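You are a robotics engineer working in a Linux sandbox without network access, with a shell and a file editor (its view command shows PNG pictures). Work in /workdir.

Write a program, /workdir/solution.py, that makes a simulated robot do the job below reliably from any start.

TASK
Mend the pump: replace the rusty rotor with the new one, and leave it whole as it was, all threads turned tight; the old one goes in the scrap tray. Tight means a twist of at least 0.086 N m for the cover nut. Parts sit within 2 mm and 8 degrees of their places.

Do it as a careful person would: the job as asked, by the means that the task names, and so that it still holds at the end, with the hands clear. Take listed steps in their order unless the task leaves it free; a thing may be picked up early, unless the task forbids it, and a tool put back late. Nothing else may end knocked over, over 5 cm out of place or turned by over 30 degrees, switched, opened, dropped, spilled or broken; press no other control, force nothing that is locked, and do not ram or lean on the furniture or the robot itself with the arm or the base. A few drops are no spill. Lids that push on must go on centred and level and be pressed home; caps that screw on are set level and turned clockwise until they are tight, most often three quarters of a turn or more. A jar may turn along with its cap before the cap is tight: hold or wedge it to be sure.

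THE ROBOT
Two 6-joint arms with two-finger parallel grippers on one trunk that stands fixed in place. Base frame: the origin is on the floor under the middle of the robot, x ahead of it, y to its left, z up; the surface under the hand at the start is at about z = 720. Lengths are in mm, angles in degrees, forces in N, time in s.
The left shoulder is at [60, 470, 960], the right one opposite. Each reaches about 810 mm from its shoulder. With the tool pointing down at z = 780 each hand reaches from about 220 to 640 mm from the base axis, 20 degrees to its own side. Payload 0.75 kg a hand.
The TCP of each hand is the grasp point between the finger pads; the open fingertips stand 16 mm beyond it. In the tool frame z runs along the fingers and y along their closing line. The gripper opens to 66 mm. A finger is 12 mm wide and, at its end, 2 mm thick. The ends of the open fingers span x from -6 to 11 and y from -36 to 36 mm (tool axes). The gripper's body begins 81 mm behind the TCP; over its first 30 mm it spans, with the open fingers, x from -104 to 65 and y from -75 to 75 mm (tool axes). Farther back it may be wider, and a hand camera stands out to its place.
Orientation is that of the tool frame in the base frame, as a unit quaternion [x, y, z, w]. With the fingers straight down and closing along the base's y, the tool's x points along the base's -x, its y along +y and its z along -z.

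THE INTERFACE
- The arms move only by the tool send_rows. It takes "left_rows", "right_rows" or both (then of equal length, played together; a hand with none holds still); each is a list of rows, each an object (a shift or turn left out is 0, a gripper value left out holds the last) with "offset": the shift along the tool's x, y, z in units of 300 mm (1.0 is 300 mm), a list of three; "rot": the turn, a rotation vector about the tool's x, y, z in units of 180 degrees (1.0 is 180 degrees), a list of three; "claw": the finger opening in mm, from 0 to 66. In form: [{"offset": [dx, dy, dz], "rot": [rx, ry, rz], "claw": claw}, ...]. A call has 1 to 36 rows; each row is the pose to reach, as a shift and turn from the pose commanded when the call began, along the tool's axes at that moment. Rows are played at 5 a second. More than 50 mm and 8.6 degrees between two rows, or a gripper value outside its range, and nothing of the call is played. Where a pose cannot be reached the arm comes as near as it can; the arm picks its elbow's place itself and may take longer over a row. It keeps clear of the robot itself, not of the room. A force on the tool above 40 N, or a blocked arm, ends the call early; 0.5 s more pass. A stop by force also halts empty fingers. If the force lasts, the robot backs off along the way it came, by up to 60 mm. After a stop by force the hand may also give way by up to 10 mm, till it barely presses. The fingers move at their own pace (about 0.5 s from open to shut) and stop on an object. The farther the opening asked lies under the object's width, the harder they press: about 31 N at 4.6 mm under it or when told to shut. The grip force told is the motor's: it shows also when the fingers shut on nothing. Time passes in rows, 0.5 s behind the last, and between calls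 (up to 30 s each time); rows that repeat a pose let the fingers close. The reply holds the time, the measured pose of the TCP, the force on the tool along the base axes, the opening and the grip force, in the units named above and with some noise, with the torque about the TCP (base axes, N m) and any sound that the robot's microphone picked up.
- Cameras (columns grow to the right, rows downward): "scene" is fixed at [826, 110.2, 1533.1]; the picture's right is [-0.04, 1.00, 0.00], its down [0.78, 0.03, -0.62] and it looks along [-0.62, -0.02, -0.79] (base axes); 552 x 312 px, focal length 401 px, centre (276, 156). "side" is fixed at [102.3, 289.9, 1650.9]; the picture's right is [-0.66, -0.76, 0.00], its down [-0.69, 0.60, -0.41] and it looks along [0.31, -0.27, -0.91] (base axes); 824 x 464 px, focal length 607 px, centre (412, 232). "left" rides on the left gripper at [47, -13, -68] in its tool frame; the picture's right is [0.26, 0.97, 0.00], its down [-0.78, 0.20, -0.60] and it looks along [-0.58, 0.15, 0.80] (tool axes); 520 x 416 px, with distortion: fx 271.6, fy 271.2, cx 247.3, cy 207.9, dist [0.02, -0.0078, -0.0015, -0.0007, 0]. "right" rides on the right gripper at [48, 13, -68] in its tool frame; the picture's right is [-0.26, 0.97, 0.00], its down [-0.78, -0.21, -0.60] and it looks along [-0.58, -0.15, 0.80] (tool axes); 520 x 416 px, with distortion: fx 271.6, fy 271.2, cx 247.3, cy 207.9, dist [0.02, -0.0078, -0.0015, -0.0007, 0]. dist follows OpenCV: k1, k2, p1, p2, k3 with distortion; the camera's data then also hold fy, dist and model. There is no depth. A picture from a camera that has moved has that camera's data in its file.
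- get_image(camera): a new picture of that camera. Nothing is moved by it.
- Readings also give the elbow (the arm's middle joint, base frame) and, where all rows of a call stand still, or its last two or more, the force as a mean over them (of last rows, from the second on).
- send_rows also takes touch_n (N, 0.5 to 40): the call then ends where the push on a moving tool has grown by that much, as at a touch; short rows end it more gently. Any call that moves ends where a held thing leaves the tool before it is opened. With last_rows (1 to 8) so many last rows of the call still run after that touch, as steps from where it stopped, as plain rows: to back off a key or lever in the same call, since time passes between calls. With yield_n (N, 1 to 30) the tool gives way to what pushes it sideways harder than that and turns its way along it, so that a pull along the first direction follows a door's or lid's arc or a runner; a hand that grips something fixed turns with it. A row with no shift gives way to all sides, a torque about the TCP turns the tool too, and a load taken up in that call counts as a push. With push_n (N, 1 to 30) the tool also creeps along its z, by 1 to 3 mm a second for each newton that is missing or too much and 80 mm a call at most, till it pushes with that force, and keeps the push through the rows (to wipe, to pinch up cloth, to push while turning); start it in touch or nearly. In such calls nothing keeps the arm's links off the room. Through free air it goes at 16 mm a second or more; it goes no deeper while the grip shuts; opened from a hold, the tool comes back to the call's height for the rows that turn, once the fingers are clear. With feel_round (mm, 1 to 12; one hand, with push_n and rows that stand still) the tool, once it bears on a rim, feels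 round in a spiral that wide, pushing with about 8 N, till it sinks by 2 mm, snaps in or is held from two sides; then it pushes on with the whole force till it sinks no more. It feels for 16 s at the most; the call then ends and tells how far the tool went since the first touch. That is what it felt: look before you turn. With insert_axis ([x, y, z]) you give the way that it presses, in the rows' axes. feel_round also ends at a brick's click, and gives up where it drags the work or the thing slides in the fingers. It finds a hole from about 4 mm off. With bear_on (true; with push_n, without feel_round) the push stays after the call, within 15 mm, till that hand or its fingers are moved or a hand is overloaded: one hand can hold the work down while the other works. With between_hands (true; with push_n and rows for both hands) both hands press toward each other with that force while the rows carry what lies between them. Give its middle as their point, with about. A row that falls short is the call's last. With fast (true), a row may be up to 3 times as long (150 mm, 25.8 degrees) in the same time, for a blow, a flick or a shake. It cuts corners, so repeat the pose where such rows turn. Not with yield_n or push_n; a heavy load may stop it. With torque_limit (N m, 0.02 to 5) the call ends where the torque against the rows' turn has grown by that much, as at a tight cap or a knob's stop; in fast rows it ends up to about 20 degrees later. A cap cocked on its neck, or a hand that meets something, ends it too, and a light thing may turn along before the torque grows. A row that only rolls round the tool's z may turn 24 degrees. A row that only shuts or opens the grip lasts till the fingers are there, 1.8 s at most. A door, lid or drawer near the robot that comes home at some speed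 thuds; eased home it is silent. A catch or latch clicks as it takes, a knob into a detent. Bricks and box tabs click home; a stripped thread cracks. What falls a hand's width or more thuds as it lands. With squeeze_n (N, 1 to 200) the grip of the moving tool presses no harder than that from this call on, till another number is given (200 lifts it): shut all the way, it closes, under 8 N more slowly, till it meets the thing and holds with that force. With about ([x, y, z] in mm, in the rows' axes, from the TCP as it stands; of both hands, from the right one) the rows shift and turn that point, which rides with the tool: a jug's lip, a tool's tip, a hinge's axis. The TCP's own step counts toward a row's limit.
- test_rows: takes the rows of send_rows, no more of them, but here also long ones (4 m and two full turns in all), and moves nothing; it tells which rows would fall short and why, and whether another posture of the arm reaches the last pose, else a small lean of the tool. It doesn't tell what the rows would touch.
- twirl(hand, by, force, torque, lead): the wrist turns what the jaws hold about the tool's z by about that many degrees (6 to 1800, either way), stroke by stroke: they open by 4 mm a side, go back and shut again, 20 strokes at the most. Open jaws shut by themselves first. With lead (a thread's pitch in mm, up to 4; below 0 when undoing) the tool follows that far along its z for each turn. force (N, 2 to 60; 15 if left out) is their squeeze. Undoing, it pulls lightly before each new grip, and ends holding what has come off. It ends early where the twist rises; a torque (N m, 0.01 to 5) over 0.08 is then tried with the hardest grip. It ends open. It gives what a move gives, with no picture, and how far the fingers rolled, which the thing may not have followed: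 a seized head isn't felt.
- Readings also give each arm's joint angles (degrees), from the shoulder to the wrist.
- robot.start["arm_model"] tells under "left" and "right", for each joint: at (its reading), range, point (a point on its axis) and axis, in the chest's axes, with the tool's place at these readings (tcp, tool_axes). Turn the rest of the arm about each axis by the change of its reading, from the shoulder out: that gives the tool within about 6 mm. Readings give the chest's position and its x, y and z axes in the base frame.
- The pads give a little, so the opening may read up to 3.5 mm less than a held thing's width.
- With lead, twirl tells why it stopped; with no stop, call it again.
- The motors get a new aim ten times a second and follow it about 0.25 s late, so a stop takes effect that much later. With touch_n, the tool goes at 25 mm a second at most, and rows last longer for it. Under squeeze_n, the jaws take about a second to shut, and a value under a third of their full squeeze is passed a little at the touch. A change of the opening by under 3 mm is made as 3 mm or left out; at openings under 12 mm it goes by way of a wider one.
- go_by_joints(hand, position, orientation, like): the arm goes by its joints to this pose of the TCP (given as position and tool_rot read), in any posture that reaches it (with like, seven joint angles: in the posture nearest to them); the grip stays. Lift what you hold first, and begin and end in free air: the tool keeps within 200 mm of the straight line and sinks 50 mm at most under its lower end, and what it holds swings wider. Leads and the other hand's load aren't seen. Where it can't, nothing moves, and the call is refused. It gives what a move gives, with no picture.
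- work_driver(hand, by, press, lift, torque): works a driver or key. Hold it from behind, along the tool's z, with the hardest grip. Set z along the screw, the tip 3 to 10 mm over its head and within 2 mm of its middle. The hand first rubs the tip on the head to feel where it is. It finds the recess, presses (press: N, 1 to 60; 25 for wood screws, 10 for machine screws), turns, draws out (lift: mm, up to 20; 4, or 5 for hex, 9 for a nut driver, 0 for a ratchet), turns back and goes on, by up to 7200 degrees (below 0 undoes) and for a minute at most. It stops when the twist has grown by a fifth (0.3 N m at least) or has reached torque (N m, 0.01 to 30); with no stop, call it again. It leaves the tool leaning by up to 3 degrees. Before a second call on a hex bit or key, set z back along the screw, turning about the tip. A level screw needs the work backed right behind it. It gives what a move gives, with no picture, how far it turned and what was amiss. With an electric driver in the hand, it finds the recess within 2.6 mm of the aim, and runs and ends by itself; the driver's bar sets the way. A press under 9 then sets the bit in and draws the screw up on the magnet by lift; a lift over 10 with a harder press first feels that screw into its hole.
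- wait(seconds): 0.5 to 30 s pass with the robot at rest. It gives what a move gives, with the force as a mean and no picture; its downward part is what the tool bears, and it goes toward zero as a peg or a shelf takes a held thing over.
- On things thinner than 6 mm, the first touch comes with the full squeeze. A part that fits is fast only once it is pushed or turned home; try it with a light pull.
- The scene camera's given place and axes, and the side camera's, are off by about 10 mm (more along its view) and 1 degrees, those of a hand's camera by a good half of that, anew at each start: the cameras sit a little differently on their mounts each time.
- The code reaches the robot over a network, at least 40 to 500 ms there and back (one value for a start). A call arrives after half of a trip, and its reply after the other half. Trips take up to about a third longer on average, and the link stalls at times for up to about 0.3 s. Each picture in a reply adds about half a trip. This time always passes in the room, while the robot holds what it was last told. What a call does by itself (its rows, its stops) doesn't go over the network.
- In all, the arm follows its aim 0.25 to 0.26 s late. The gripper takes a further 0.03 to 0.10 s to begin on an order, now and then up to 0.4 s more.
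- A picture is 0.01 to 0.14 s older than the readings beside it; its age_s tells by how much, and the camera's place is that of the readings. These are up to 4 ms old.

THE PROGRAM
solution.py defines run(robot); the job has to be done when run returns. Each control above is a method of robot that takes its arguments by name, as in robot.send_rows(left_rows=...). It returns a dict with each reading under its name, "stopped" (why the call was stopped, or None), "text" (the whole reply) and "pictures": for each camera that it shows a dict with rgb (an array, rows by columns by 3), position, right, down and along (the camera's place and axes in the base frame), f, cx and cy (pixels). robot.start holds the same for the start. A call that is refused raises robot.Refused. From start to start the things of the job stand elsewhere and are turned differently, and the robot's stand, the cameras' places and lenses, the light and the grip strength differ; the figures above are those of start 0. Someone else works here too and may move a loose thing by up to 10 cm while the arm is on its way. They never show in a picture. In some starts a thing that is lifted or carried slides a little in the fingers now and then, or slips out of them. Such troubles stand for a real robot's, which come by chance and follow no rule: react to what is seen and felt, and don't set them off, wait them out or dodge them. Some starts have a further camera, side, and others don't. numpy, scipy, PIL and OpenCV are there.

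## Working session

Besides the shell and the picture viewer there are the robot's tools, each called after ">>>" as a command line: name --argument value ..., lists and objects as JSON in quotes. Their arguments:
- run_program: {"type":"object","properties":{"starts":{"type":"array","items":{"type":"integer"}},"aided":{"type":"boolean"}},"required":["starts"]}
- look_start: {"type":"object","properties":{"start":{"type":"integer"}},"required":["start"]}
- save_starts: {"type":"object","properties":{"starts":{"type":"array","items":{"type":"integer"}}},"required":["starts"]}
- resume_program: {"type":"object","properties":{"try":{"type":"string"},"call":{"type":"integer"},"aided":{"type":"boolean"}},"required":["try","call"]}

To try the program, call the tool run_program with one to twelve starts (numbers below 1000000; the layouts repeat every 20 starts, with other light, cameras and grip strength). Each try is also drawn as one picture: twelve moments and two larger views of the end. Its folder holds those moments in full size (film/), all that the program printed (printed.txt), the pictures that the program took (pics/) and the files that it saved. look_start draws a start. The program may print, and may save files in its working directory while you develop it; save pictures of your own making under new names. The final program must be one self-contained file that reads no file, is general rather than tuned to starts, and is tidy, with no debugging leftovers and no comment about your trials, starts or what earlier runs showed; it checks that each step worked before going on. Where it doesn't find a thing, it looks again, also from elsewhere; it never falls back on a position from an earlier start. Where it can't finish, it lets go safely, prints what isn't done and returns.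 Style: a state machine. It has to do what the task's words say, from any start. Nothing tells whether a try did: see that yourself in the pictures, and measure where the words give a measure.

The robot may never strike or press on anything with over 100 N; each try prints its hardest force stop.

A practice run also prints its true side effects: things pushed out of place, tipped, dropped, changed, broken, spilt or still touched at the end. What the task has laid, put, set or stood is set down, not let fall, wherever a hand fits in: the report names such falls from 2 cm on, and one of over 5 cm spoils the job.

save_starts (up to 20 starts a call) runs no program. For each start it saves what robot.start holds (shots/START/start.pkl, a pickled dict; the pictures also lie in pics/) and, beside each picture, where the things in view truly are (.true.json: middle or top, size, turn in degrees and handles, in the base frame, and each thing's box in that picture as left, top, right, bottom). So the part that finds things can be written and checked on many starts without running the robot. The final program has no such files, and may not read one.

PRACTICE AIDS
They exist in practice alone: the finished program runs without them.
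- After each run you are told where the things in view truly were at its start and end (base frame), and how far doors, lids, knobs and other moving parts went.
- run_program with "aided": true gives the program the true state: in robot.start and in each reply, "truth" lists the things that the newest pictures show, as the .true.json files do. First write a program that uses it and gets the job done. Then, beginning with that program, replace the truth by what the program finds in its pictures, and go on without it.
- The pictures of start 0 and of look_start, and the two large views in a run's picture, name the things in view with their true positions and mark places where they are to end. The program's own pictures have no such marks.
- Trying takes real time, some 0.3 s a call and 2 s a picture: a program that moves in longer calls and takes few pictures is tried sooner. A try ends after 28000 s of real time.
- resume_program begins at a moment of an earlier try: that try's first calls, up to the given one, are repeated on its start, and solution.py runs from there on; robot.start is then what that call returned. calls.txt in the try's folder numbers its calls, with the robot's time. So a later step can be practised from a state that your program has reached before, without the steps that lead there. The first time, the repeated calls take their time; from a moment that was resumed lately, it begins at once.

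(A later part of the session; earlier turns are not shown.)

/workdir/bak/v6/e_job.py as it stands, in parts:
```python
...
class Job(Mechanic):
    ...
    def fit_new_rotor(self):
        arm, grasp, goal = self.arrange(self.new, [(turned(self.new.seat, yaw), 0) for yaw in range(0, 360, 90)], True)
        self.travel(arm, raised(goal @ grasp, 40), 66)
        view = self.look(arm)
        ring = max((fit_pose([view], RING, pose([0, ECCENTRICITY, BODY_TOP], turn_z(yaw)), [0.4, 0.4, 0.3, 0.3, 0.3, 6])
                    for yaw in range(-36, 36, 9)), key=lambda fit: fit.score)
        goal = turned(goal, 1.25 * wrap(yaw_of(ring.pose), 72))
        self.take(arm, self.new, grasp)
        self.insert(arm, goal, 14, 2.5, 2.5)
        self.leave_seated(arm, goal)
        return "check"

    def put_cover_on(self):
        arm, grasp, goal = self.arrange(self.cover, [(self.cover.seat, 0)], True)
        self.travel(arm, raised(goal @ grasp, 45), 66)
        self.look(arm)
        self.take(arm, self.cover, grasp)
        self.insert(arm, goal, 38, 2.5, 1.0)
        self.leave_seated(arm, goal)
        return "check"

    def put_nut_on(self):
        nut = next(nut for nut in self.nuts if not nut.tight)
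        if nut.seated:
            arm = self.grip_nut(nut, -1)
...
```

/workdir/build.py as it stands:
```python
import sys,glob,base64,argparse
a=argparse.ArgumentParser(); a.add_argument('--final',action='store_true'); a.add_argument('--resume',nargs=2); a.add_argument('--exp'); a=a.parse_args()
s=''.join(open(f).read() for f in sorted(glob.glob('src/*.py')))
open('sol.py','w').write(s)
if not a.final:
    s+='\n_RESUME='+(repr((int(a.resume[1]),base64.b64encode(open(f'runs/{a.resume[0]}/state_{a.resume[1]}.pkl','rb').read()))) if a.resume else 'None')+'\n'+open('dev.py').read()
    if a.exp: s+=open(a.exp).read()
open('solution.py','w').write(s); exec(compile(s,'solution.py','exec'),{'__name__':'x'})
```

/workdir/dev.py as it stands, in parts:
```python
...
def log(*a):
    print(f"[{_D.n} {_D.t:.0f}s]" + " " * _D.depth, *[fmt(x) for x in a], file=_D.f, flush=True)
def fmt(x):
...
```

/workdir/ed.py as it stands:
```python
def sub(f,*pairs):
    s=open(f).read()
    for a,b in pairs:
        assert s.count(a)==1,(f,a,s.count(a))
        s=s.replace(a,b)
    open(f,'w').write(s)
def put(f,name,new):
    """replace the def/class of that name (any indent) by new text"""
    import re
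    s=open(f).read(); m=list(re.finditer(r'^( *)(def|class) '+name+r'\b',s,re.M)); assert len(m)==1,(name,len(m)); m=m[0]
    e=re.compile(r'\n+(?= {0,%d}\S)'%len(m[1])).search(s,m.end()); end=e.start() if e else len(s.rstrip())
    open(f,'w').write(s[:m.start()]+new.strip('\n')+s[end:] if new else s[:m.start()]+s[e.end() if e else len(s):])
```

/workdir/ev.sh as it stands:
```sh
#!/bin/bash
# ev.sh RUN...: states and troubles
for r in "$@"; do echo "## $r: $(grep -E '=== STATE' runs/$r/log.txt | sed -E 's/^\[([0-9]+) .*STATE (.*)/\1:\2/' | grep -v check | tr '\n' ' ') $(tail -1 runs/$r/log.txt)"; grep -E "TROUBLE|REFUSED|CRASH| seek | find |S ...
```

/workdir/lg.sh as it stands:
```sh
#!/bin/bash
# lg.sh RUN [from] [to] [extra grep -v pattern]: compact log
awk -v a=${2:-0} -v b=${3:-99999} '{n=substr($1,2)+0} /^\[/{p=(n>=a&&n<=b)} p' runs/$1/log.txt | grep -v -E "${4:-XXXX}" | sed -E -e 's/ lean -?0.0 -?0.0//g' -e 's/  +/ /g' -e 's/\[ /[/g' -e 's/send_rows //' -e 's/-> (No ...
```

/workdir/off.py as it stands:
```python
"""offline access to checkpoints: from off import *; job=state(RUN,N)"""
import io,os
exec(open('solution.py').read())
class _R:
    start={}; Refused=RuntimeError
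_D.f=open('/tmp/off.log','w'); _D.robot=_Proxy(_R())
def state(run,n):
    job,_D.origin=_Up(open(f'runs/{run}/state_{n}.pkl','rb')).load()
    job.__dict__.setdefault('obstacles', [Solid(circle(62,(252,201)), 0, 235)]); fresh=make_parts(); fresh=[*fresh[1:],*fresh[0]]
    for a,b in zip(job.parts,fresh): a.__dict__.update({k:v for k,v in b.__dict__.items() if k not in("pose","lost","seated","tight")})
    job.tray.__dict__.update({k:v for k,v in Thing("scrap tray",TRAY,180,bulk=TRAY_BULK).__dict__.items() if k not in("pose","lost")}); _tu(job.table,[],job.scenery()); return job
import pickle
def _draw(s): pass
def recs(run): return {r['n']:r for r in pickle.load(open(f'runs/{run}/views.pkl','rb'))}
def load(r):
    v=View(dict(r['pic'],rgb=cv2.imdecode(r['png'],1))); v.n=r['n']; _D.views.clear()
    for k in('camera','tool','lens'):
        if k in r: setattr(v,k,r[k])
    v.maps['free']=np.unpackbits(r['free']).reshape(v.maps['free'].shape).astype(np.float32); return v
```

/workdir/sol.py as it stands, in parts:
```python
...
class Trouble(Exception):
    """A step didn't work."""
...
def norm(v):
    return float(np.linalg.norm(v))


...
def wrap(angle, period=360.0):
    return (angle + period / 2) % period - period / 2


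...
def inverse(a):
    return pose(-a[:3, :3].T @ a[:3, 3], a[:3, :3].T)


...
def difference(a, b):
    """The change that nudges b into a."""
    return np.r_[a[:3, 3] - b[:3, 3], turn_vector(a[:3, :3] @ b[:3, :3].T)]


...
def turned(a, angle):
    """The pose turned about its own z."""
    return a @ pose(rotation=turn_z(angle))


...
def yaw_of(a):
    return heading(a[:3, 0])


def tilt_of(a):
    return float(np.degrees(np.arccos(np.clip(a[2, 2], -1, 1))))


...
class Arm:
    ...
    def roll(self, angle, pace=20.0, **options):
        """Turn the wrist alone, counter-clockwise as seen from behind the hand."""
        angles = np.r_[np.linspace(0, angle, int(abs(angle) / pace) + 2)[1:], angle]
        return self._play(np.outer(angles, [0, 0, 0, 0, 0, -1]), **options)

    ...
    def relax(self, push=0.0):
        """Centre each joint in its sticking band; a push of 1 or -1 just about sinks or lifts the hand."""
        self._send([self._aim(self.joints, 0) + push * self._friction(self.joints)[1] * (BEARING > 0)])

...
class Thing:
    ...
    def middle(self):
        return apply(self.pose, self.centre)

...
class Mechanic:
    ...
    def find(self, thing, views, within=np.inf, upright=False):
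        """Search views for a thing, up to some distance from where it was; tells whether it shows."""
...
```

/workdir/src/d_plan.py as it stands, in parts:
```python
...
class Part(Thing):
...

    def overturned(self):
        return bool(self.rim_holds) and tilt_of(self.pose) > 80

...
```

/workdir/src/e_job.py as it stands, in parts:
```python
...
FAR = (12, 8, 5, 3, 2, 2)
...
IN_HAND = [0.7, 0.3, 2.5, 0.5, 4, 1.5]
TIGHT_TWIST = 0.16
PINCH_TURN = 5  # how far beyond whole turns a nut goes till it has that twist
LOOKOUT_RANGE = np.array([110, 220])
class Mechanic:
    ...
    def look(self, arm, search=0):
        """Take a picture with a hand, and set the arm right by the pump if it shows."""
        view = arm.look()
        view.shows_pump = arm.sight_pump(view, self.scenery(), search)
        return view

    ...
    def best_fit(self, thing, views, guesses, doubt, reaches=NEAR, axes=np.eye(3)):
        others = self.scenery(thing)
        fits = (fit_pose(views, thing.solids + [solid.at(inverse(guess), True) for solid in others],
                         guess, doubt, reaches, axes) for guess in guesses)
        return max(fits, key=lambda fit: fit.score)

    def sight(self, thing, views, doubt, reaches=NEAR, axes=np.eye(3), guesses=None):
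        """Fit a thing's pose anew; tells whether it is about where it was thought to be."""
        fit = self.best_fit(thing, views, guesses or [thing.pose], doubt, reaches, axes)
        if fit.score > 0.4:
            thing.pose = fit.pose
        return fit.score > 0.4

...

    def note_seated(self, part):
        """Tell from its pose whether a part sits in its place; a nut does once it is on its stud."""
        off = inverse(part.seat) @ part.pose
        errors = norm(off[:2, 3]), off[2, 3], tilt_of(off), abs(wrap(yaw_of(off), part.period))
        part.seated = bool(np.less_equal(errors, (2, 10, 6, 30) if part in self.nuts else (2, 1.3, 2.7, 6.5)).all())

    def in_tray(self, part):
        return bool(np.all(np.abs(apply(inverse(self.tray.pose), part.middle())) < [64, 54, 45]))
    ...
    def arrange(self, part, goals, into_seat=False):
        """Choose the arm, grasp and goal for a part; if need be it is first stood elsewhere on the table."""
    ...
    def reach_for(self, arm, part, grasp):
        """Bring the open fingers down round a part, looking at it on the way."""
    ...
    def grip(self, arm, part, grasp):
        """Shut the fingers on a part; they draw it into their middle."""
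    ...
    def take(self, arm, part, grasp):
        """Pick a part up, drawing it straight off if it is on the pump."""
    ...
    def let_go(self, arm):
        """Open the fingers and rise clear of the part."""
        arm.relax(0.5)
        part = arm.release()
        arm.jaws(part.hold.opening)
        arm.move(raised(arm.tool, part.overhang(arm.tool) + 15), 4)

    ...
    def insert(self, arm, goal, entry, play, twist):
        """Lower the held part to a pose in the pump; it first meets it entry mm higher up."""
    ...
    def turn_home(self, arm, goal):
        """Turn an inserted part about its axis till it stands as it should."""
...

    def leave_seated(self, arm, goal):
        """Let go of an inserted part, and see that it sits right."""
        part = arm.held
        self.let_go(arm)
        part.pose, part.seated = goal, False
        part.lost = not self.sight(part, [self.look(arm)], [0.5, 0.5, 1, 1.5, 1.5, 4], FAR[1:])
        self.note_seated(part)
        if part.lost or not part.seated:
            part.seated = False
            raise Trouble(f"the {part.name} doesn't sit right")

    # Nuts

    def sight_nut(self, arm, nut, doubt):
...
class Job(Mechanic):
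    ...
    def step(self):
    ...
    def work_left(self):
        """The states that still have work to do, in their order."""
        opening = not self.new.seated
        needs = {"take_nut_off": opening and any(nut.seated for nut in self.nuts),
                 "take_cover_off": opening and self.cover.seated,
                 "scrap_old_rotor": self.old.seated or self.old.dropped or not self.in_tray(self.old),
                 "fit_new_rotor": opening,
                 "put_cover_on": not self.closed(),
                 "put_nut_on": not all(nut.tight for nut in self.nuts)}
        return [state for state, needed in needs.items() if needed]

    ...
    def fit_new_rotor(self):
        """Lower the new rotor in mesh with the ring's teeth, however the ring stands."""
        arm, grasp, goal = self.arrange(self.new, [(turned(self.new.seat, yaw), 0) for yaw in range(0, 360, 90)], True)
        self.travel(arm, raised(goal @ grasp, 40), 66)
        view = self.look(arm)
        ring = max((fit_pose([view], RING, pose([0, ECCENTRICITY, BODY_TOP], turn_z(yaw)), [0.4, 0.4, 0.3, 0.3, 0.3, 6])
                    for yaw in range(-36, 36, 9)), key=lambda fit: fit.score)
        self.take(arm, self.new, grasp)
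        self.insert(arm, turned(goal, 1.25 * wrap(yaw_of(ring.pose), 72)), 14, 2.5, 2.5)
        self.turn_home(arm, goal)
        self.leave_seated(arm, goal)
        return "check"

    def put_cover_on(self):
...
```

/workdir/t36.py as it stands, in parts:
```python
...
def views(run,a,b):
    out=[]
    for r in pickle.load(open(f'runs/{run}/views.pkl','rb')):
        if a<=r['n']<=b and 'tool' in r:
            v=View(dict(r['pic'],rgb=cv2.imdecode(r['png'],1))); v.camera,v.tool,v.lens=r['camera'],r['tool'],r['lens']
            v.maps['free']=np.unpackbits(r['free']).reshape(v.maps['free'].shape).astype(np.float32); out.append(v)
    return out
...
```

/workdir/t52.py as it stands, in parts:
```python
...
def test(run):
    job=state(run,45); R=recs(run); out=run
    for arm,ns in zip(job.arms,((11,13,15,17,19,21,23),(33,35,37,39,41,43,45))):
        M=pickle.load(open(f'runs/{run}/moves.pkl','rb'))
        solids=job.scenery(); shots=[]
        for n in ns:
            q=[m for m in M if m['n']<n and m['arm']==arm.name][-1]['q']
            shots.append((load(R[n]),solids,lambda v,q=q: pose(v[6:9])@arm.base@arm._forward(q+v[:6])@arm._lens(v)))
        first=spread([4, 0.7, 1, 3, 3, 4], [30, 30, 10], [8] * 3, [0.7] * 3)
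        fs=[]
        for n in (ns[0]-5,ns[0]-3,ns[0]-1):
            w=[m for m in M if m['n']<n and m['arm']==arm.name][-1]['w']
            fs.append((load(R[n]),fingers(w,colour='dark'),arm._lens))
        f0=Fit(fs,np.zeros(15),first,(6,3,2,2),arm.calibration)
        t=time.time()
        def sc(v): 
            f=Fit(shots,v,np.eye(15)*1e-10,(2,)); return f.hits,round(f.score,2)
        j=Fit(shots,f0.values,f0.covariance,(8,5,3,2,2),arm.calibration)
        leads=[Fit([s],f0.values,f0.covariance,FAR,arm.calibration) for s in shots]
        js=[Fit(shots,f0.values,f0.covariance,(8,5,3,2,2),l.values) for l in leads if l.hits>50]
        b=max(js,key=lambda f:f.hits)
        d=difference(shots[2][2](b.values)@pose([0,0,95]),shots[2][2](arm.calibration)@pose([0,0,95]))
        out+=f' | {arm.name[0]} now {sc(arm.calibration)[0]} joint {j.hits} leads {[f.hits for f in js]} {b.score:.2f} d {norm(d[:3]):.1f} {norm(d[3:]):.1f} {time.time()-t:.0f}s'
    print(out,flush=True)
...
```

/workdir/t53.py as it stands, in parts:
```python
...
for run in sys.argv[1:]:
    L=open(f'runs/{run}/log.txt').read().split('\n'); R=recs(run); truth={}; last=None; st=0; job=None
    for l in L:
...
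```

```bash
cd /workdir && ./ev.sh 033_start120; W=170 ./lg.sh 033_start120 372 412 " fit \[view|is_gone| sight | travel | roll |look_round|sight_held" | cut -c1-170
```

```text
## 033_start120: 340:fit_new_rotor 412:recover 431:clear_away 470:fit_new_rotor  [514 878s] END real 488.48 cpu 70.92
[412 687s] leave_seated Job right <0.0 0.0 30.0 yaw 0 lean 0.0 0.0> TROUBLE the new rotor doesn't sit right
[423 702s] find Job new rotor  -> True
[431 741s] find Job new rotor  25 -> True
[431 741s] seek Job new rotor  -> 
[372 641s] . right [370.2, 68.0, 811.6] F [-1.7, -1.5, 1.1] T [0.13, -0.01, 0.0] w 12.90 33.30
[372 641s] correct right <-0.6 -1.3 90.1 yaw 81 lean -2.8 -11.2 v> 0.00 at <-1.0 -1.3 89.2 yaw 81 lean -2.9 -10.9 v> press 0.07
[373 643s] . right [370.2, 68.4, 807.0] F [0.7, 2.5, 0.0] T [-0.17, 0.15, -0.03] w 12.90 32.80
[373 643s] correct right <-0.6 -1.3 86.2 yaw 81 lean -2.8 -11.2 v> 0.00 at <-1.0 -0.9 84.7 yaw 81 lean -2.7 -10.8 v> press -0.30
[374 644s] . right [370.5, 68.5, 804.6] F [-5.1, -8.3, 2.6] T [0.1, -0.11, -0.02] w 12.90 32.90
[374 644s] correct right <-0.6 -1.3 81.7 yaw 81 lean -2.8 -11.2 v> 0.00 at <-0.8 -0.9 82.2 yaw 81 lean -2.6 -11.0 v> press 0.06
[375 645s] . right [370.5, 68.6, 804.6] F [-5.3, -8.1, 4.6] T [-0.07, 0.02, -0.01] w 12.90 32.70
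[375 645s] correct right <-0.6 -1.3 79.5 yaw 81 lean -2.8 -11.2 v> 0.00 at <-0.8 -0.8 82.2 yaw 81 lean -2.5 -11.0 v> press 0.20
[376 647s] . right [370.6, 68.6, 804.5] F [-1.7, -2.8, 7.4] T [-0.06, 0.08, -0.01] w 12.90 32.30
[376 647s] correct right <-0.6 -1.3 79.5 yaw 81 lean -2.8 -11.2 v> 0.25 at <-0.7 -0.8 82.1 yaw 81 lean -2.5 -11.0 v> press 0.44
[377 648s] . right [370.7, 68.7, 804.5] F [-2.1, -2.7, 8.8] T [0.12, 0.02, -0.07] w 12.90 33.20
[377 648s] correct right <-0.6 -1.3 79.5 yaw 81 lean -2.8 -11.2 v> 0.25 at <-0.6 -0.7 82.1 yaw 81 lean -2.5 -11.1 v> press 0.69
[377 648s] lower right <-0.6 -1.3 79.5 yaw 81 lean -2.8 -11.2 v> at <-0.6 -0.7 82.1 yaw 81 lean -2.5 -11.1 v> press 0.69
[378 648s] TRUTH outer rotor ring [0. 3. 47.] y-74.0 t0; rotor [0. 0. 61.] y-70.0 t1
[378 648s] posefit [view378] 56 0.65 <-0.3 0.3 30.8 yaw 21 lean -0.3 -2.4> new rotor [0.04 0.1 -2.26 0.1 -2.5 -0.24]
[378 648s] insert right <0.0 0.0 30.0 yaw 21> 14 2.50 2.50 -> None
[379 650s] . right [371.1, 69.4, 804.5] F [-8.7, -12.7, 7.8] T [-0.03, -0.11, 0.09] w 12.90 32.70
[379 650s] correct right <0.2 1.3 81.3 yaw 76 lean -3.0 -8.5 v> at <0.0 0.2 82.1 yaw 77 lean -2.5 -11.2 v> press 0.75
[380 650s] TRUTH rotor [0. 0. 61.] y-72.0 t0
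[380 650s] posefit [view380] 57 0.64 <-0.5 0.8 31.7 yaw 18 lean 0.1 -2.7> new rotor [0.41 -0.01 -1.11 0.13 -0.07 -0.29]
[381 652s] . right [371.8, 70.6, 804.7] F [-8.4, -13.6, 9.2] T [-0.1, -0.03, 0.08] w 12.90 33.40
[381 652s] correct right <0.6 1.8 80.3 yaw 72 lean -3.4 -8.3 v> at <0.7 1.5 82.2 yaw 73 lean -2.5 -11.4 v> press 0.76
[382 652s] TRUTH outer rotor ring [0. 3. 47.] y-75.0 t0; rotor [0. 1. 61.] y-74.0 t2
[382 652s] posefit [view382] 53 0.58 <-0.7 1.3 32.9 yaw 15 lean 0.5 -2.9> new rotor [0.61 -0.01 -1.02 0.08 0.07 -0.9 ]
[383 654s] . right [372.6, 71.0, 804.8] F [-4.5, -8.5, 11.3] T [-0.27, 0.1, 0.2] w 12.90 33.10
[383 654s] correct right <1.2 2.4 79.4 yaw 69 lean -3.7 -8.2 v> at <1.5 1.8 82.4 yaw 70 lean -2.8 -11.3 v> press 0.99
[384 654s] TRUTH rotor [1. 1. 62.] y-74.0 t3
[384 654s] posefit [view384] 47 0.51 <-0.3 1.6 33.1 yaw 20 lean 0.8 -2.7> new rotor [0.48 -0.02 -0.21 0.02 0.35 -0.11]
[385 656s] . right [372.9, 71.4, 804.6] F [-5.9, -10.8, 13.5] T [-0.34, 0.05, 0.14] w 12.90 33.10
[385 656s] correct right <1.4 2.5 79.3 yaw 65 lean -4.3 -8.3 v> at <1.8 2.2 82.3 yaw 66 lean -3.2 -11.1 v> press 1.14
[386 656s] TRUTH outer rotor ring [0. 3. 47.] y-76.0 t0
[386 656s] posefit [view386] 48 0.51 <-0.6 1.5 33.5 yaw 16 lean 0.5 -3.1> new rotor [0.47 0.03 -0.69 0.14 -0.51 -0.12]
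[387 658s] . right [373.9, 72.6, 803.5] F [-10.7, -19.3, 13.8] T [-0.21, -0.06, 0.08] w 12.90 33.20
[387 658s] correct right <2.2 3.2 78.6 yaw 62 lean -4.4 -7.7 v> at <2.7 3.4 81.1 yaw 63 lean -3.6 -11.0 v> press 1.06
[388 658s] posefit [view388] 47 0.49 <-0.3 2.3 33.0 yaw 14 lean 0.4 -3.6> new rotor [0.36 -0.19 -0.67 -0.07 -0.53 -0.92]
[389 661s] . right [374.4, 72.9, 803.2] F [-10.2, -19.4, 13.1] T [-0.07, -0.2, 0.02] w 12.90 33.40
[389 661s] correct right <2.7 3.9 78.0 yaw 58 lean -4.6 -6.9 v> at <2.9 3.6 80.9 yaw 59 lean -3.9 -10.5 v> press 1.03
[390 661s] TRUTH outer rotor ring [0. 3. 47.] y-75.0 t0
[390 661s] posefit [view390] 45 0.45 <-0.1 2.3 32.5 yaw 11 lean 0.6 -2.7> new rotor [0.27 -0.2 0.34 0. 0.68 -1.59]
[391 663s] . right [374.6, 72.9, 803.0] F [-4.9, -8.7, 12.5] T [-0.15, -0.16, 0.07] w 12.90 33.00
[391 663s] correct right <2.8 3.4 78.4 yaw 54 lean -5.2 -7.3 v> at <3.1 3.6 80.8 yaw 56 lean -4.0 -10.2 v> press 0.94
[392 663s] posefit [view392] 55 0.54 <-0.5 1.9 33.7 yaw 16 lean 0.2 -3.8> new rotor [0.48 0.12 -1.43 0.13 -1.32 0.48]
[393 665s] . right [375.4, 73.1, 802.8] F [-11.8, -19.8, 12.9] T [-0.19, -0.18, 0.04] w 12.90 32.80
[393 665s] correct right <4.2 4.5 76.9 yaw 51 lean -4.8 -6.0 v> at <4.3 3.9 80.7 yaw 52 lean -4.3 -9.7 v> press 0.67
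[394 665s] posefit [view394] 52 0.49 <-0.4 1.9 34.2 yaw 13 lean 0.3 -3.4> new rotor [0.24 -0.1 -0.64 -0.01 0.06 -1.04]
[395 668s] . right [376.4, 73.8, 801.9] F [-12.8, -21.1, 13.5] T [-0.53, 0.04, 0.07] w 13.30 33.10
[395 668s] correct right <4.7 4.4 76.3 yaw 47 lean -5.1 -5.8 v> at <5.1 4.6 79.9 yaw 49 lean -4.8 -9.7 v> press 1.02
[396 668s] TRUTH rotor [1. 1. 62.] y-73.0 t3
[396 668s] posefit [view396] 51 0.47 <-0.2 2.5 34.6 yaw 17 lean -0.9 -5.3> new rotor [0.61 0.02 -1.45 -0.17 -1.93 0.62]
[397 670s] . right [377.0, 73.1, 801.5] F [-3.7, -8.3, 8.8] T [0.09, -0.18, 0.08] w 12.90 33.30
[397 670s] correct right <6.5 5.9 74.7 yaw 44 lean -4.2 -4.0 v> at <5.7 4.0 79.5 yaw 45 lean -4.8 -9.1 v> press 0.67
[398 670s] TRUTH outer rotor ring [0. 3. 47.] y-76.0 t0; rotor [1. 0. 62.] y-75.0 t2
[398 670s] posefit [view398] 58 0.57 <-0.0 1.3 30.3 yaw 15 lean 1.8 -2.8> new rotor [-0.28 -0.2 -3.17 -0.41 3.32 -0.8 ]
[399 672s] . right [377.2, 72.9, 801.3] F [-6.2, -12.2, 6.1] T [0.01, -0.12, 0.08] w 12.90 33.10
[399 672s] correct right <4.5 4.6 79.0 yaw 41 lean -7.1 -5.7 v> at <5.8 3.7 79.2 yaw 41 lean -5.4 -8.5 v> press 0.37
[400 672s] TRUTH outer rotor ring [0. 3. 47.] y-78.0 t0; rotor [1. 0. 62.] y-78.0 t2
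[400 672s] posefit [view400] 67 0.63 <-0.1 1.1 31.0 yaw 12 lean 1.7 -2.7> new rotor [0.11 0.04 -0.73 -0.18 0.02 -0.74]
[401 674s] . right [377.5, 72.5, 801.1] F [-7.8, -13.5, 5.4] T [-0.05, -0.11, 0.08] w 12.90 33.30
[401 674s] correct right <5.0 4.4 78.3 yaw 37 lean -7.6 -5.2 v> at <6.2 3.4 79.2 yaw 38 lean -5.9 -8.1 v> press 0.52
[402 674s] TRUTH outer rotor ring [0. 3. 47.] y-80.0 t0; rotor [1. 0. 62.] y-81.0 t2
[402 674s] posefit [view402] 68 0.62 <-0.1 1.2 31.2 yaw 9 lean 1.6 -2.9> new rotor [0.17 0.05 -0.21 -0.2 -0.02 -0.67]
[403 676s] . right [377.7, 72.4, 801.0] F [-3.8, -6.8, 7.8] T [-0.21, -0.06, 0.12] w 12.90 33.50
[403 676s] correct right <5.4 4.2 78.1 yaw 33 lean -7.9 -4.6 v> at <6.5 3.4 79.3 yaw 34 lean -6.5 -7.8 v> press 0.69
[404 676s] TRUTH outer rotor ring [0. 3. 47.] y-82.0 t0; rotor [1. 0. 62.] y-84.0 t2
[404 676s] posefit [view404] 32 0.53 <0.3 1.7 16.3 yaw 5 lean 1.9 -2.4> new rotor [-0.13 0.06 1.01 0.1 0.82 -0.13]
[405 679s] . right [378.2, 72.4, 810.4] F [3.9, 5.4, -4.0] T [0.09, -0.12, 0.03] w 12.90 32.60
[405 679s] correct right <4.5 3.9 93.1 yaw 30 lean -8.8 -4.7 v> at <7.1 3.4 88.8 yaw 30 lean -7.1 -7.5 v> press -3.22
[406 679s] TRUTH outer rotor ring [0. 3. 47.] y-85.0 t0; rotor [1. 1. 71.] y-88.0 t2
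[406 679s] posefit [view406] 44 0.44 <0.9 2.5 25.2 yaw 8 lean 2.1 -2.7> new rotor [-0.25 0.01 0.72 -0.01 0.31 0.99]
[407 681s] . right [372.5, 75.0, 820.0] F [7.3, 11.7, -2.0] T [-0.07, 0.05, 0.02] w 12.90 33.30
[407 681s] correct right <4.0 3.4 93.8 yaw 26 lean -9.5 -3.9 v> at <1.3 5.9 98.5 yaw 27 lean -7.4 -7.3 v> press -2.72
[408 681s] TRUTH outer rotor ring [0. 3. 47.] y-86.0 t0; rotor [-4. 4. 81.] y-91.0 t3
[408 681s] posefit [view408] 56 0.40 <-4.3 5.8 32.6 yaw -2 lean 0.8 -3.1> new rotor [0.18 -0.09 1.92 0.25 -1.05 -1.41]
[408 681s] turn_home right <0.0 0.0 30.0 yaw 0> -> None
[409 683s] . right [372.6, 74.7, 820.4] F [1.3, 4.6, 0.4] T [-0.11, 0.1, -0.01] w 12.90 33.10
[409 683s] relax right 0.50 at <1.8 5.6 98.7 yaw 27 lean -7.5 -7.2 v> press -0.63
[410 685s] . right [371.8, 75.0, 820.9] F [-1.5, -1.8, 0.6] T [-0.09, 0.1, -0.02] w 27.00 0.00
[411 687s] . right [371.9, 75.6, 850.4] F [-0.9, -0.8, -3.1] T [0.15, -0.1, 0.06] w 27.00 0.00
[411 687s] move right <1.0 5.9 127.0 yaw 27 lean -7.2 -7.3 v> 4 at <1.4 6.7 128.7 yaw 27 lean -7.2 -7.4 v> press -3.00
[411 687s] let_go right -> None
[412 687s] TRUTH rotor [-5. 3. 75.] y-91.0 t0
[412 687s] posefit [view412] 40 0.26 <0.2 -0.5 30.1 yaw -2 lean 0.2 -0.5> new rotor [0.21 -0.51 0.12 0.52 0.24 -1.84]
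[412 687s] note_seated new rotor -> None
[412 687s] leave_seated right <0.0 0.0 30.0 yaw 0> TROUBLE the new rotor doesn't sit right
[412 687s] fit_new_rotor TROUBLE the new rotor doesn't sit right
[412 687s] === STATE recover
```

```bash
cd /workdir && for r in runs/02[0-9]_* runs/03[01]_*; do grep -E " insert Job .* 14 2.50" $r/log.txt | sed -E 's/.*yaw (\S+) .*/\1/' ; done | python -c "
import sys,collections
v=[round((float(x)+45)%90-45) for x in sys.stdin]; print(sorted(collections.Counter(v).items()))"; for r in runs/02[0-9]_* runs/03[01]_*; do grep -oE "(; |TRUTH )rotor \[[^]]*6[012]\.\] y\S+" $r/log.txt | tail -1 | sed -E 's/.* y//' ; done | python -c "
import sys,collections
v=[round((float(x)+45)%90-45) for x in sys.stdin]; print(sorted(collections.Counter(v).items()))"
```

```text
[(-3, 1), (-2, 7), (-1, 19), (0, 23), (1, 16), (2, 2), (3, 2), (4, 1)]
[(-2, 3), (-1, 12), (0, 24), (1, 10), (2, 8), (3, 2), (5, 1), (13, 1)]
```

```bash
cd /workdir && grep -n "turn_home" src/*.py && python - <<'EOF'
from ed import *
J='src/e_job.py'; P='src/d_plan.py'
put(J,'turn_home','')
put(J,'note_seated','''
    def note_seated(self, part):
        """Tell from its pose whether a part sits in its place; a nut does once it is on its stud."""
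        error = difference(part.pose, part.seat)
        height, tilt = (10, 6) if part in self.nuts else (1.3, 2.7)
        part.seated = norm(error[:2]) < 2 and error[2] < height and tilt_of(part.pose) < tilt
''')
sub(J,('''        self.take(arm, self.new, grasp)
        self.insert(arm, turned(goal, 1.25 * wrap(yaw_of(ring.pose), 72)), 14, 2.5, 2.5)
        self.turn_home(arm, goal)
        self.leave_seated(arm, goal)
        return "check"
''','''        goal = turned(goal, 1.25 * wrap(yaw_of(ring.pose), 72))
        self.take(arm, self.new, grasp)
        self.insert(arm, goal, 14, 2.5, 2.5)
        self.leave_seated(arm, goal)
        return "check"

    def turn_rotor_home(self):
        """Turn the new rotor in the pump, and the ring with it, till it stands as the old one did."""
        arm, grasp, _ = self.arrange(self.new, [(self.new.pose, 0)], True)
        self.reach_for(arm, self.new, grasp)
        self.grip(arm, self.new, grasp)
        arm.relax()
        arm.roll(-self.new.turn_from_seat(), 3)
        self.leave_seated(arm, self.new.seat)
        if abs(self.new.turn_from_seat()) > ROTOR_LEEWAY:
            raise Trouble("the new rotor is still turned from its place")
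        return "check"
'''),
('''                 "put_cover_on": not''','''                 "turn_rotor_home": not opening and abs(self.new.turn_from_seat()) > ROTOR_LEEWAY,
                 "put_cover_on": not'''),
("TIGHT_TWIST = 0.16\n","ROTOR_LEEWAY = 5\nTIGHT_TWIST = 0.16\n"),
("        return max(fits, key=lambda fit: fit.score)\n","        return max(fits, key=lambda fit: fit.hits * fit.score)\n"))
sub(P,('''    def overturned(self):''','''    def turn_from_seat(self):
        return wrap(yaw_of(inverse(self.seat) @ self.pose), self.period)

    def overturned(self):'''))
EOF
cat > exp8.py <<'EOF'

def experiment(job, robot):
    while job.state and job.state != "put_cover_on": job.step()
EOF
python build.py --resume 032_start120 340 --exp exp8.py && python lint.py
```

```text
src/e_job.py:346:    def turn_home(self, arm, goal):
src/e_job.py:577:        self.turn_home(arm, goal)
unknown attrs ['start', 'send_rows', 'Refused', 'go_by_joints', 'get_image']
unused defs []
unused attrs []
long []
```

>>> resume_program --try "032_start120" --call 340 --aided true

```text
start 120: the program ran to its end; ended at 708 s after 72 calls; force stops 0; side effects: none; picture: runs/034_start120/film.png
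truly, at the start (base frame, mm): rotor middle [467.0, -18.0, 751.0], turned -99.0 degrees; pump cover middle [370.0, 70.0, 786.0], turned -90.0 degrees; cover nut middle [370.0, 118.0, 788.0], turned -90.0 degrees; cover nut middle [370.0, 22.0, 788.0], turned -90.0 degrees; rusty rotor middle [370.0, 70.0, 781.0], turned -90.0 degrees; scrap top [410.0, 240.0, 724.0], turned -90.0 degrees; rotor rest middle [440.0, -100.0, 731.0], turned -90.0 degrees; scrap tray middle [410.0, 240.0, 735.0], turned -90.0 degrees; kitchen roll middle [620.0, 270.0, 835.0], turned 90.0 degrees; leaflet middle [634.0, -12.0, 853.0], turned -90.0 degrees; folded blue shorts middle [329.0, -412.0, 744.0], turned -89.0 degrees; folded blue shorts middle [333.0, -408.0, 728.0], turned -91.0 degrees
truly, at the end (base frame, mm): outer rotor ring middle [370.0, 73.0, 767.0], turned -87.0 degrees; rotor middle [370.0, 70.0, 781.0], turned -89.0 degrees; pump cover middle [276.0, -62.0, 732.0], turned -45.0 degrees; cover nut middle [286.0, 170.0, 725.0], turned -30.0 degrees; cover nut middle [455.0, 137.0, 725.0], turned 30.0 degrees; rusty rotor middle [409.0, 244.0, 755.0], turned -134.0 degrees; scrap top [410.0, 240.0, 724.0], turned -90.0 degrees; scrap tray middle [410.0, 240.0, 735.0], turned -90.0 degrees; rotor rest middle [440.0, -100.0, 731.0], turned -90.0 degrees; folded blue shorts middle [329.0, -412.0, 744.0], turned -89.0 degrees; leaflet middle [634.0, -12.0, 853.0], turned -90.0 degrees; folded blue shorts middle [333.0, -408.0, 728.0], turned -91.0 degrees; kitchen roll middle [620.0, 270.0, 835.0], turned 90.0 degrees
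Setback in fit_new_rotor: the right hand can't reach that far
```

```bash
cd /workdir; ./ev.sh 034_start120; W=170 ./lg.sh 034_start120 340 412 " fit \[view|is_gone| sight |look_round|sight_held| correct |posefit.*(tray|nut|cover|rusty)|\] +\. " | cut -c1-170
```

```text
## 034_start120: 340:fit_new_rotor 377:recover 388:turn_rotor_home  [412 707s] END real 176.56 cpu 8.14
[377 647s] move right <1.0 3.7 125.2 yaw 80 lean -1.0 -7.9 v> 4 TROUBLE the right hand can't reach that far
[340 0s] === STATE fit_new_rotor
[340 0s] route Room [right left] new rotor [[<0.0 0.0 30.0 yaw 0> 0] [<0.0 0.0 30.0 yaw 90> 0] [<0.0 0.0 30.0 yaw 180> 0] [<0.0 0.0 30.0 yaw -90> 0]] True -> [right <0.2 
[340 0s] arrange new rotor [[<0.0 0.0 30.0 yaw 0> 0] [<0.0 0.0 30.0 yaw 90> 0] [<0.0 0.0 30.0 yaw 180> 0] [<0.0 0.0 30.0 yaw -90> 0]] True -> [right <0.2 0.4 52.6 yaw 60 
[341 588s] roll left -75.81 at <0.8 -1.9 169.9 yaw 8 lean -0.1 0.0 v> press -0.30
[342 593s] move left <-72.6 318.8 290.0 yaw 0 v> 20 66 at <-71.9 317.4 291.6 yaw -0 lean -0.4 0.4 v> press -1.38
[342 593s] travel left <-72.6 318.8 290.0 yaw 0 v> 66 alone=False -> None
[342 593s] park left -> None
[343 599s] move right <0.2 0.4 122.6 yaw 60 lean -5.0 -8.6 v> 20 66 at <-1.0 0.5 123.2 yaw 60 lean -4.9 -8.7 v> press 0.18
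[343 599s] travel right <0.2 0.4 122.6 yaw 60 lean -5.0 -8.6 v> 66 -> None
[344 599s] TRUTH outer rotor ring [0. 3. 47.] y-73.0 t0; rotor [97. -88. 31.] y-99.0 t0; pump cover [-94. -132. 12.] y-45.0 t0; cover nut [-84. 100. 5.] y-30.0 t0; cover 
[344 599s] posefit [view344] 21 0.21 <-0.1 3.2 54.0 yaw -38> [-0.14 -0.03 -0.02 0.01 0. -2.29]
[344 599s] posefit [view344] 18 0.18 <-0.0 3.1 54.0 yaw -29> [-0.04 -0.1 -0.02 -0.01 -0. -1.79]
[344 599s] posefit [view344] 10 0.10 <-0.1 3.0 54.0 yaw -19> [-0.08 -0.17 -0.04 0. 0.01 -0.78]
[344 599s] posefit [view344] 12 0.12 <-0.1 2.9 53.9 yaw -11> [-0.06 -0.25 -0.06 -0. 0. -1.78]
[344 599s] posefit [view344] 27 0.27 <-0.2 3.0 53.9 yaw 4> [-0.18 -0.16 -0.05 -0.01 0.01 3.71]
[344 599s] posefit [view344] 78 0.78 <-0.3 3.0 54.0 yaw 16> [-0.31 -0.16 0.04 0.04 -0.01 7.44]
[344 599s] posefit [view344] 76 0.76 <-0.3 3.0 54.0 yaw 17> [-0.34 -0.17 0.03 0.05 0. -1.19]
[344 599s] posefit [view344] 76 0.76 <-0.3 3.0 54.0 yaw 17 lean 0.0 -0.1> [-0.32 -0.19 0.03 0.05 0.01 -9.65]
[345 602s] move right <97.4 -87.8 106.2 yaw 51 lean -6.3 -7.8 v> 20 27.20 at <95.3 -90.0 98.7 yaw 51 lean -5.8 -7.2 v> press -0.37
[345 602s] travel right <97.4 -87.8 106.2 yaw 51 lean -6.3 -7.8 v> 27.20 -> None
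[346 602s] posefit [view346] 143 0.66 <97.5 -87.9 -0.1 yaw -10> new rotor [0.3 0.28 -0.01 0. -0.01 -1.28]
[346 602s] sight_loose new rotor view346 [12 8 5 3 2 2] -> True
[347 604s] move right <97.7 -87.6 86.2 yaw 50 lean -6.5 -7.6 v> 3 at <95.8 -90.7 82.5 yaw 50 lean -5.8 -7.0 v> press -0.13
[348 604s] posefit [view348] 129 0.59 <97.0 -88.2 -0.1 yaw -10> new rotor [-0.48 -0.34 -0.01 -0. -0.01 15.46]
[348 604s] sight_loose new rotor view348 [6 4 2 2] -> True
[349 608s] move right <97.2 -87.9 52.5 yaw 50 lean -6.4 -7.7 v> 3 at <96.8 -89.2 50.1 yaw 50 lean -6.3 -7.5 v> press -0.09
[350 608s] posefit [view350] 101 0.50 <97.0 -87.9 -0.1 yaw -9> new rotor [0.04 0.27 -0. -0.01 -0.01 0.89]
[350 608s] reach_for right new rotor <0.2 0.4 52.6 yaw 60 lean -5.0 -8.6 v> -> None
[352 611s] settle right <97.2 -87.6 52.5 yaw 51 lean -6.3 -7.8 v> 0.80 1.40 at <97.8 -87.6 52.5 yaw 51 lean -6.5 -7.7 v> press -1.89
[353 613s] grip right new rotor <0.2 0.4 52.6 yaw 60 lean -5.0 -8.6 v> -> None
[354 615s] move right <97.6 -87.2 72.9 yaw 51 lean -6.6 -7.8 v> 3 at <97.0 -87.4 69.2 yaw 51 lean -6.4 -7.7 v> press -2.98
[355 615s] TRUTH rotor [96. -88. 48.] y-99.0 t1
[355 615s] posefit [view355] 105 0.79 <96.2 -88.1 17.2 yaw -9 lean -0.8 -0.6> new rotor [-0.2 0.16 -0.98 0.23 -1.23 -0.51]
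[355 615s] take right new rotor <0.2 0.4 52.6 yaw 60 lean -5.0 -8.6 v> -> None
[356 618s] move right <97.0 -87.4 118.1 yaw 51 lean -6.4 -7.7 v> 12 None at <96.3 -88.1 114.5 yaw 51 lean -6.1 -7.4 v> press -2.83
[357 622s] move right <-1.7 -2.4 118.1 yaw 80 lean -1.4 -8.8 v> 12 None at <-0.8 -3.4 114.9 yaw 80 lean -1.4 -8.5 v> press -0.54
[358 623s] move right <0.7 2.0 114.0 yaw 80 lean -1.4 -8.8 v> 12 None at <1.0 1.0 110.5 yaw 80 lean -1.2 -8.4 v> press -0.67
[358 623s] travel right <0.7 2.0 114.0 yaw 80 lean -1.4 -8.8 v> -> None
[359 623s] TRUTH rotor [0. -2. 89.] y-70.0 t2
[359 623s] posefit [view359] 94 0.71 <-0.3 -1.6 58.1 yaw 21 lean 0.3 0.6> new rotor [-0.26 0.07 0.57 -0.07 0.13 -0.44]
[360 626s] move right <0.8 1.5 102.6 yaw 80 lean -1.5 -8.9 v> 2 at <0.7 0.1 99.1 yaw 79 lean -1.2 -8.4 v> press -3.34
[361 626s] TRUTH rotor [0. -2. 78.] y-70.0 t2
[361 626s] posefit [view361] 97 0.71 <-0.4 -2.2 47.9 yaw 20 lean 0.1 -0.3> new rotor [0.09 -0.12 -1.16 0.1 -0.88 0.12]
[368 636s] settle right <0.9 2.5 97.9 yaw 80 lean -1.3 -8.1 v> 0.50 2 at <1.4 3.1 96.5 yaw 80 lean -1.4 -8.7 v> press -0.42
[374 644s] lower right <0.9 2.5 77.4 yaw 80 lean -1.3 -8.1 v> at <0.8 2.9 82.2 yaw 80 lean -1.0 -7.8 v> press -0.14
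[375 644s] TRUTH rotor [0. 1. 61.] y-68.0 t2
[375 644s] posefit [view375] 57 0.63 <-0.3 0.3 31.5 yaw 21 lean 0.0 -0.1> new rotor [-0.28 -0.06 -0.6 0.1 -0.37 -0.75]
[375 644s] insert right <0.0 0.0 30.0 yaw 21> 14 2.50 2.50 -> None
[376 646s] relax right 0.50 at <0.8 3.0 82.8 yaw 80 lean -1.0 -7.8 v> press -0.66
[377 647s] move right <1.0 3.7 125.2 yaw 80 lean -1.0 -7.9 v> 4 TROUBLE the right hand can't reach that far
[377 647s] let_go right TROUBLE the right hand can't reach that far
[377 647s] leave_seated right <0.0 0.0 30.0 yaw 21> TROUBLE the right hand can't reach that far
[377 647s] fit_new_rotor TROUBLE the right hand can't reach that far
[377 647s] === STATE recover
[379 651s] move right <-3.8 -4.9 130.0 yaw 80 lean -1.0 -7.9 v> 8 at <-3.5 -4.1 130.5 yaw 80 lean -1.0 -7.9 v> press -2.99
[379 651s] recover -> check
[379 651s] === STATE check
[380 653s] roll right 74.81 at <-4.6 -5.1 130.9 yaw 155 lean -0.8 -7.8 v> press -2.62
[381 655s] move right <-19.7 -34.8 170.0 yaw -164 v> 20 66 at <-19.6 -35.6 170.0 yaw -164 lean 0.3 0.2 v> press -2.76
[381 655s] travel right <-19.7 -34.8 170.0 yaw -164 v> 66 -> None
[382 655s] TRUTH rotor [0. 0. 61.] y-68.0 t0
[383 658s] roll right -90 at <-19.4 -35.5 172.9 yaw 107 lean -0.2 0.3 v> press -2.43
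[385 660s] roll right -90 at <-20.4 -35.3 171.5 yaw 16 lean 0.1 0.2 v> press -2.38
[387 663s] roll right -90 at <-19.8 -34.8 173.8 yaw -74 lean -0.1 -0.1 v> press -2.32
[388 663s] check -> turn_rotor_home
[388 663s] === STATE turn_rotor_home
[388 663s] route Room [right left] new rotor [[<-0.3 0.4 32.0 yaw 21 lean 0.0 -0.1> 0]] True -> [left <1.2 -2.0 51.6 yaw -60 v> <-0.3 0.4 32.0 yaw 21 lean 0.0 -0.1> True]
[388 663s] arrange new rotor [[<-0.3 0.4 32.0 yaw 21 lean 0.0 -0.1> 0]] True -> [left <1.2 -2.0 51.6 yaw -60 v> <-0.3 0.4 32.0 yaw 21 lean 0.0 -0.1>]
[389 666s] roll right 80.09 at <-20.1 -35.3 172.2 yaw 6 lean -0.1 0.1 v> press -2.24
[390 672s] move right <-72.6 -481.2 290.0 yaw 0 v> 20 66 at <-71.3 -480.8 291.5 yaw 0 lean -0.4 -0.3 v> press -1.45
[390 672s] travel right <-72.6 -481.2 290.0 yaw 0 v> 66 alone=False -> None
[390 672s] park right -> None
[391 676s] move left <1.5 -1.1 137.2 yaw -39 lean 0.0 -0.1 v> 20 27.20 at <1.4 -0.5 137.0 yaw -39 lean 0.0 -0.1 v> press 0.06
[391 676s] travel left <1.5 -1.1 137.2 yaw -39 lean 0.0 -0.1 v> 27.20 -> None
[392 676s] posefit [view392] 115 0.67 <-0.5 0.1 32.0 yaw 21 lean 0.0 -0.1> new rotor [-0.21 -0.32 -0.01 0.02 -0.02 0.21]
[393 680s] move left <1.3 -1.4 117.2 yaw -39 lean 0.0 -0.1 v> 3 at <0.9 -1.2 116.6 yaw -39 lean 0.0 -0.2 v> press -0.06
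[394 680s] posefit [view394] 112 0.65 <-0.4 0.3 32.0 yaw 21 lean 0.0 -0.1> new rotor [0.04 0.13 -0.01 -0.02 0.01 0.05]
[395 683s] move left <1.4 -1.3 83.6 yaw -39 lean 0.0 -0.1 v> 3 at <1.5 -1.8 83.7 yaw -39 lean -0.1 -0.2 v> press -0.11
[396 683s] posefit [view396] 94 0.57 <-0.6 0.2 32.0 yaw 21 lean 0.0 -0.1> new rotor [-0.15 -0.01 -0.01 -0.02 0.01 -0.02]
[396 683s] reach_for left new rotor <1.2 -2.0 51.6 yaw -60 v> -> None
[396 683s] settle left <1.2 -1.2 83.6 yaw -39 lean 0.0 -0.1 v> 0.80 1.40 at <1.3 -1.9 83.7 yaw -39 lean -0.1 -0.2 v> press -0.11
[397 685s] grip left new rotor <1.2 -2.0 51.6 yaw -60 v> -> None
[398 686s] relax left at <1.2 -1.6 83.3 yaw -39 lean -0.1 -0.3 v> press -1.16
[399 689s] roll left -21.40 3 at <1.0 -1.9 83.6 yaw -60 lean 0.0 -0.3 v> press -1.17
[400 690s] relax left 0.50 at <1.0 -1.9 83.6 yaw -60 lean 0.1 -0.2 v> press -0.57
[402 695s] move left <1.0 -1.9 124.6 yaw -60 lean 0.1 -0.2 v> 4 at <0.9 -2.9 124.1 yaw -60 lean 0.1 -0.1 v> press -2.41
[402 695s] let_go left -> None
[403 695s] TRUTH outer rotor ring [0. 3. 47.] y-87.0 t0; rotor [0. 0. 61.] y-89.0 t0
[403 695s] posefit [view403] 112 0.68 <0.1 -0.0 29.8 yaw 1 lean -0.1 0.7> new rotor [0.09 -0.04 -0.23 -0.7 -0.09 1.34]
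[403 695s] note_seated new rotor -> None
[403 695s] leave_seated left <0.0 0.0 30.0 yaw 0> -> None
[403 695s] turn_rotor_home -> check
[403 695s] === STATE check
[404 697s] roll left -86.72 at <1.7 -2.5 126.7 yaw -146 lean -0.2 -0.2 v> press -2.18
[405 700s] move left <0.0 0.0 170.0 yaw 173 v> 20 66 at <-0.0 -1.0 171.6 yaw 174 lean 0.1 0.2 v> press -2.27
[405 700s] travel left <0.0 0.0 170.0 yaw 173 v> 66 -> None
[407 702s] roll left 90 at <1.7 -0.8 173.4 yaw -97 lean -0.3 0.2 v> press -2.18
[409 704s] roll left 90 at <1.4 -1.1 174.2 yaw -7 lean -0.2 0.3 v> press -2.12
[411 707s] roll left 90 at <1.3 -1.2 174.9 yaw 83 lean -0.2 0.4 v> press -2.04
[412 707s] check -> put_cover_on
[412 707s] END real 176.56 cpu 8.14
```

```bash
cd /workdir && python - <<'EOF'
from ed import *
put('src/e_job.py','leave_seated','''
    def leave_seated(self, arm, goal):
        """Let go of an inserted part, and see that it sits right."""
        part = arm.held
        part.lost = True
        self.let_go(arm)
        part.pose, part.seated = goal, False
        if self.sight(part, [self.look(arm)], [0.5, 0.5, 1, 1.5, 1.5, 4], FAR[1:]):
            part.lost = False
            self.note_seated(part)
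        if not part.seated:
            raise Trouble(f"the {part.name} doesn't sit right")
''')
EOF
python build.py && python lint.py
for r in 031_start120 027_start89; do grep -E " find Job cover|TRUTH.*pump cover" runs/$r/log.txt | sed -E 's/TRUTH.*(pump cover[^;]*).*/\1/' | cut -c1-150 | tail -22; done
```

```text
unknown attrs ['start', 'send_rows', 'Refused', 'go_by_joints', 'get_image']
unused defs []
unused attrs []
long []
[756 1575s]       pump cover [60. 79. 35.] y78.0 t14
[760 1582s]      pump cover [60. 80. 35.] y78.0 t14
[778 1610s]   find Job cover [view772 view774 view776 view778] -> True
[786 1634s]   find Job cover [view780 view782 view784 view786] 25 -> True
[793 1655s]       pump cover [64. 77. 33.] y78.0 t21
[796 1659s]       pump cover [67. 75. 32.] y84.0 t21
[800 1666s]      pump cover [68. 71. 30.] y84.0 t20
[806 1673s]   find Job cover [view800 view802 view804 view806] -> True
[814 1698s]   find Job cover [view808 view810 view812 view814] 25 -> True
[821 1718s]       pump cover [76. 60. 28.] y83.0 t16
[824 1721s]       pump cover [80. 48. 21.] y81.0 t10
[834 1738s]   find Job cover [view828 view830 view832 view834] -> True
[842 1761s]   find Job cover [view836 view838 view840 view842] 25 -> True
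[858 1794s]       pump cover [79. 49. 38.] y81.0 t10
[863 1804s]       pump cover [  0.   0. 121.] y-90.0 t0
[865 1807s]       pump cover [  0.   0. 109.] y-90.0 t0
[872 1815s]       pump cover [  0.  -1. 104.] y-90.0 t1
[878 1824s]       pump cover [-1.  1. 95.] y-90.0 t2
[882 1831s]       pump cover [ 0.  0. 94.] y-90.0 t4
[892 1846s]       pump cover [ 0.  0. 85.] y-90.0 t0
[901 1860s]       pump cover [ 0.  0. 67.] y-90.0 t0
[1017 2114s]      pump cover [ 0.  0. 66.] y-90.0 t0
[6 16s]     pump cover [ 0.  0. 66.] y-90.0 t0
[290 496s]       pump cover [  0.   2. 115.] y-90.0 t2
[299 510s]      pump cover [-117.  -50.   12.] y108.0 t180
[305 517s]   find Job cover [view299 view301 view303 view305] -> True
[313 543s]   find Job cover [view307 view309 view311 view313] 25 -> True
```

```bash
cd /workdir && cat > t54.py <<'EOF'
import sys,re,glob,time
exec(open('off.py').read())
for run in sys.argv[1:]:
    L=open(f'runs/{run}/log.txt').read().split('\n'); R=recs(run); st=0; truth=''; job=None; k=0
    for l in L:
        if '=== STATE' in l: st=int(l[1:].split()[0]); job=None
        m=re.search(r'pump cover[^;]*',l)
        if m and 'TRUTH' in l: truth=m[0]
        m=re.search(r' find Job cover \[(.*?)\]( 25)?',l)
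        if m and k<6:
            k+=1
            job=job or state(run,st); views=[load(R[int(x[4:])]) for x in m[1].split()]; job.cover.lost=True
            for a in job.arms: a.held=None
            t=time.time(); ok=job.find(job.cover,views,25 if m[2] else np.inf)
            print(run,views[-1].n,ok,fmt(job.cover.pose),f'tilt {tilt_of(job.cover.pose):.0f}',job.cover.middle().round(),'|',truth,f'{time.time()-t:.0f}s',flush=True)
EOF
(python t54.py 031_start120 > /tmp/a.txt 2>&1 &  python t54.py 027_start89 $(cd runs; ls -d 029_*) > /tmp/b.txt 2>&1; wait); cat /tmp/a.txt /tmp/b.txt
```

```text
031_start120 634 True <53.1 89.0 24.2 yaw 168 lean -0.5 -14.0> tilt 14 [53. 86. 36.] | pump cover [53. 86. 36.] y77.0 t15 31s
031_start120 642 True <53.5 89.1 24.9 yaw 168 lean -0.5 -14.0> tilt 14 [53. 86. 36.] | pump cover [53. 86. 36.] y77.0 t15 19s
031_start120 778 True <60.0 82.8 22.9 yaw 168 lean -0.5 -13.5> tilt 14 [60. 80. 35.] | pump cover [60. 80. 35.] y78.0 t14 29s
031_start120 786 True <60.0 82.9 22.9 yaw 168 lean -0.5 -13.6> tilt 14 [60. 80. 35.] | pump cover [60. 80. 35.] y78.0 t14 18s
031_start120 806 True <66.6 75.1 19.3 yaw 176 lean 4.0 -19.4> tilt 20 [67. 71. 31.] | pump cover [68. 71. 30.] y84.0 t20 28s
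031_start120 814 True <67.0 75.0 19.3 yaw 176 lean 3.9 -19.4> tilt 20 [68. 71. 31.] | pump cover [68. 71. 30.] y84.0 t20 18s
027_start89 305 True <-116.6 -50.2 24.1 yaw -161 lean 0.0 -0.0 v> tilt 180 [-117.  -50.   12.] | pump cover [-117.  -50.   12.] y108.0 t180 31s
027_start89 313 True <-117.5 -50.1 24.1 yaw -162 lean 0.0 -0.0 v> tilt 180 [-118.  -50.   12.] | pump cover [-117.  -50.   12.] y108.0 t180 21s
029_start89 343 True <-74.9 -84.7 24.0 yaw -162 lean 0.0 -0.0 v> tilt 180 [-75. -85.  12.] | pump cover [-75. -85.  12.] y108.0 t180 31s
029_start89 351 True <-75.4 -85.1 24.0 yaw -162 lean 0.0 -0.0 v> tilt 180 [-75. -85.  12.] | pump cover [-75. -85.  12.] y108.0 t180 19s
029_start89 392 True <-4.9 -171.0 -0.0 yaw -149 lean -0.0 -0.0> tilt 0 [  -5. -171.   12.] | pump cover [  -5. -172.   12.] y121.0 t0 32s
029_start89 400 True <-4.8 -171.9 0.0 yaw -149 lean 0.0 0.0> tilt 0 [  -5. -172.   12.] | pump cover [  -5. -172.   12.] y121.0 t0 19s
```

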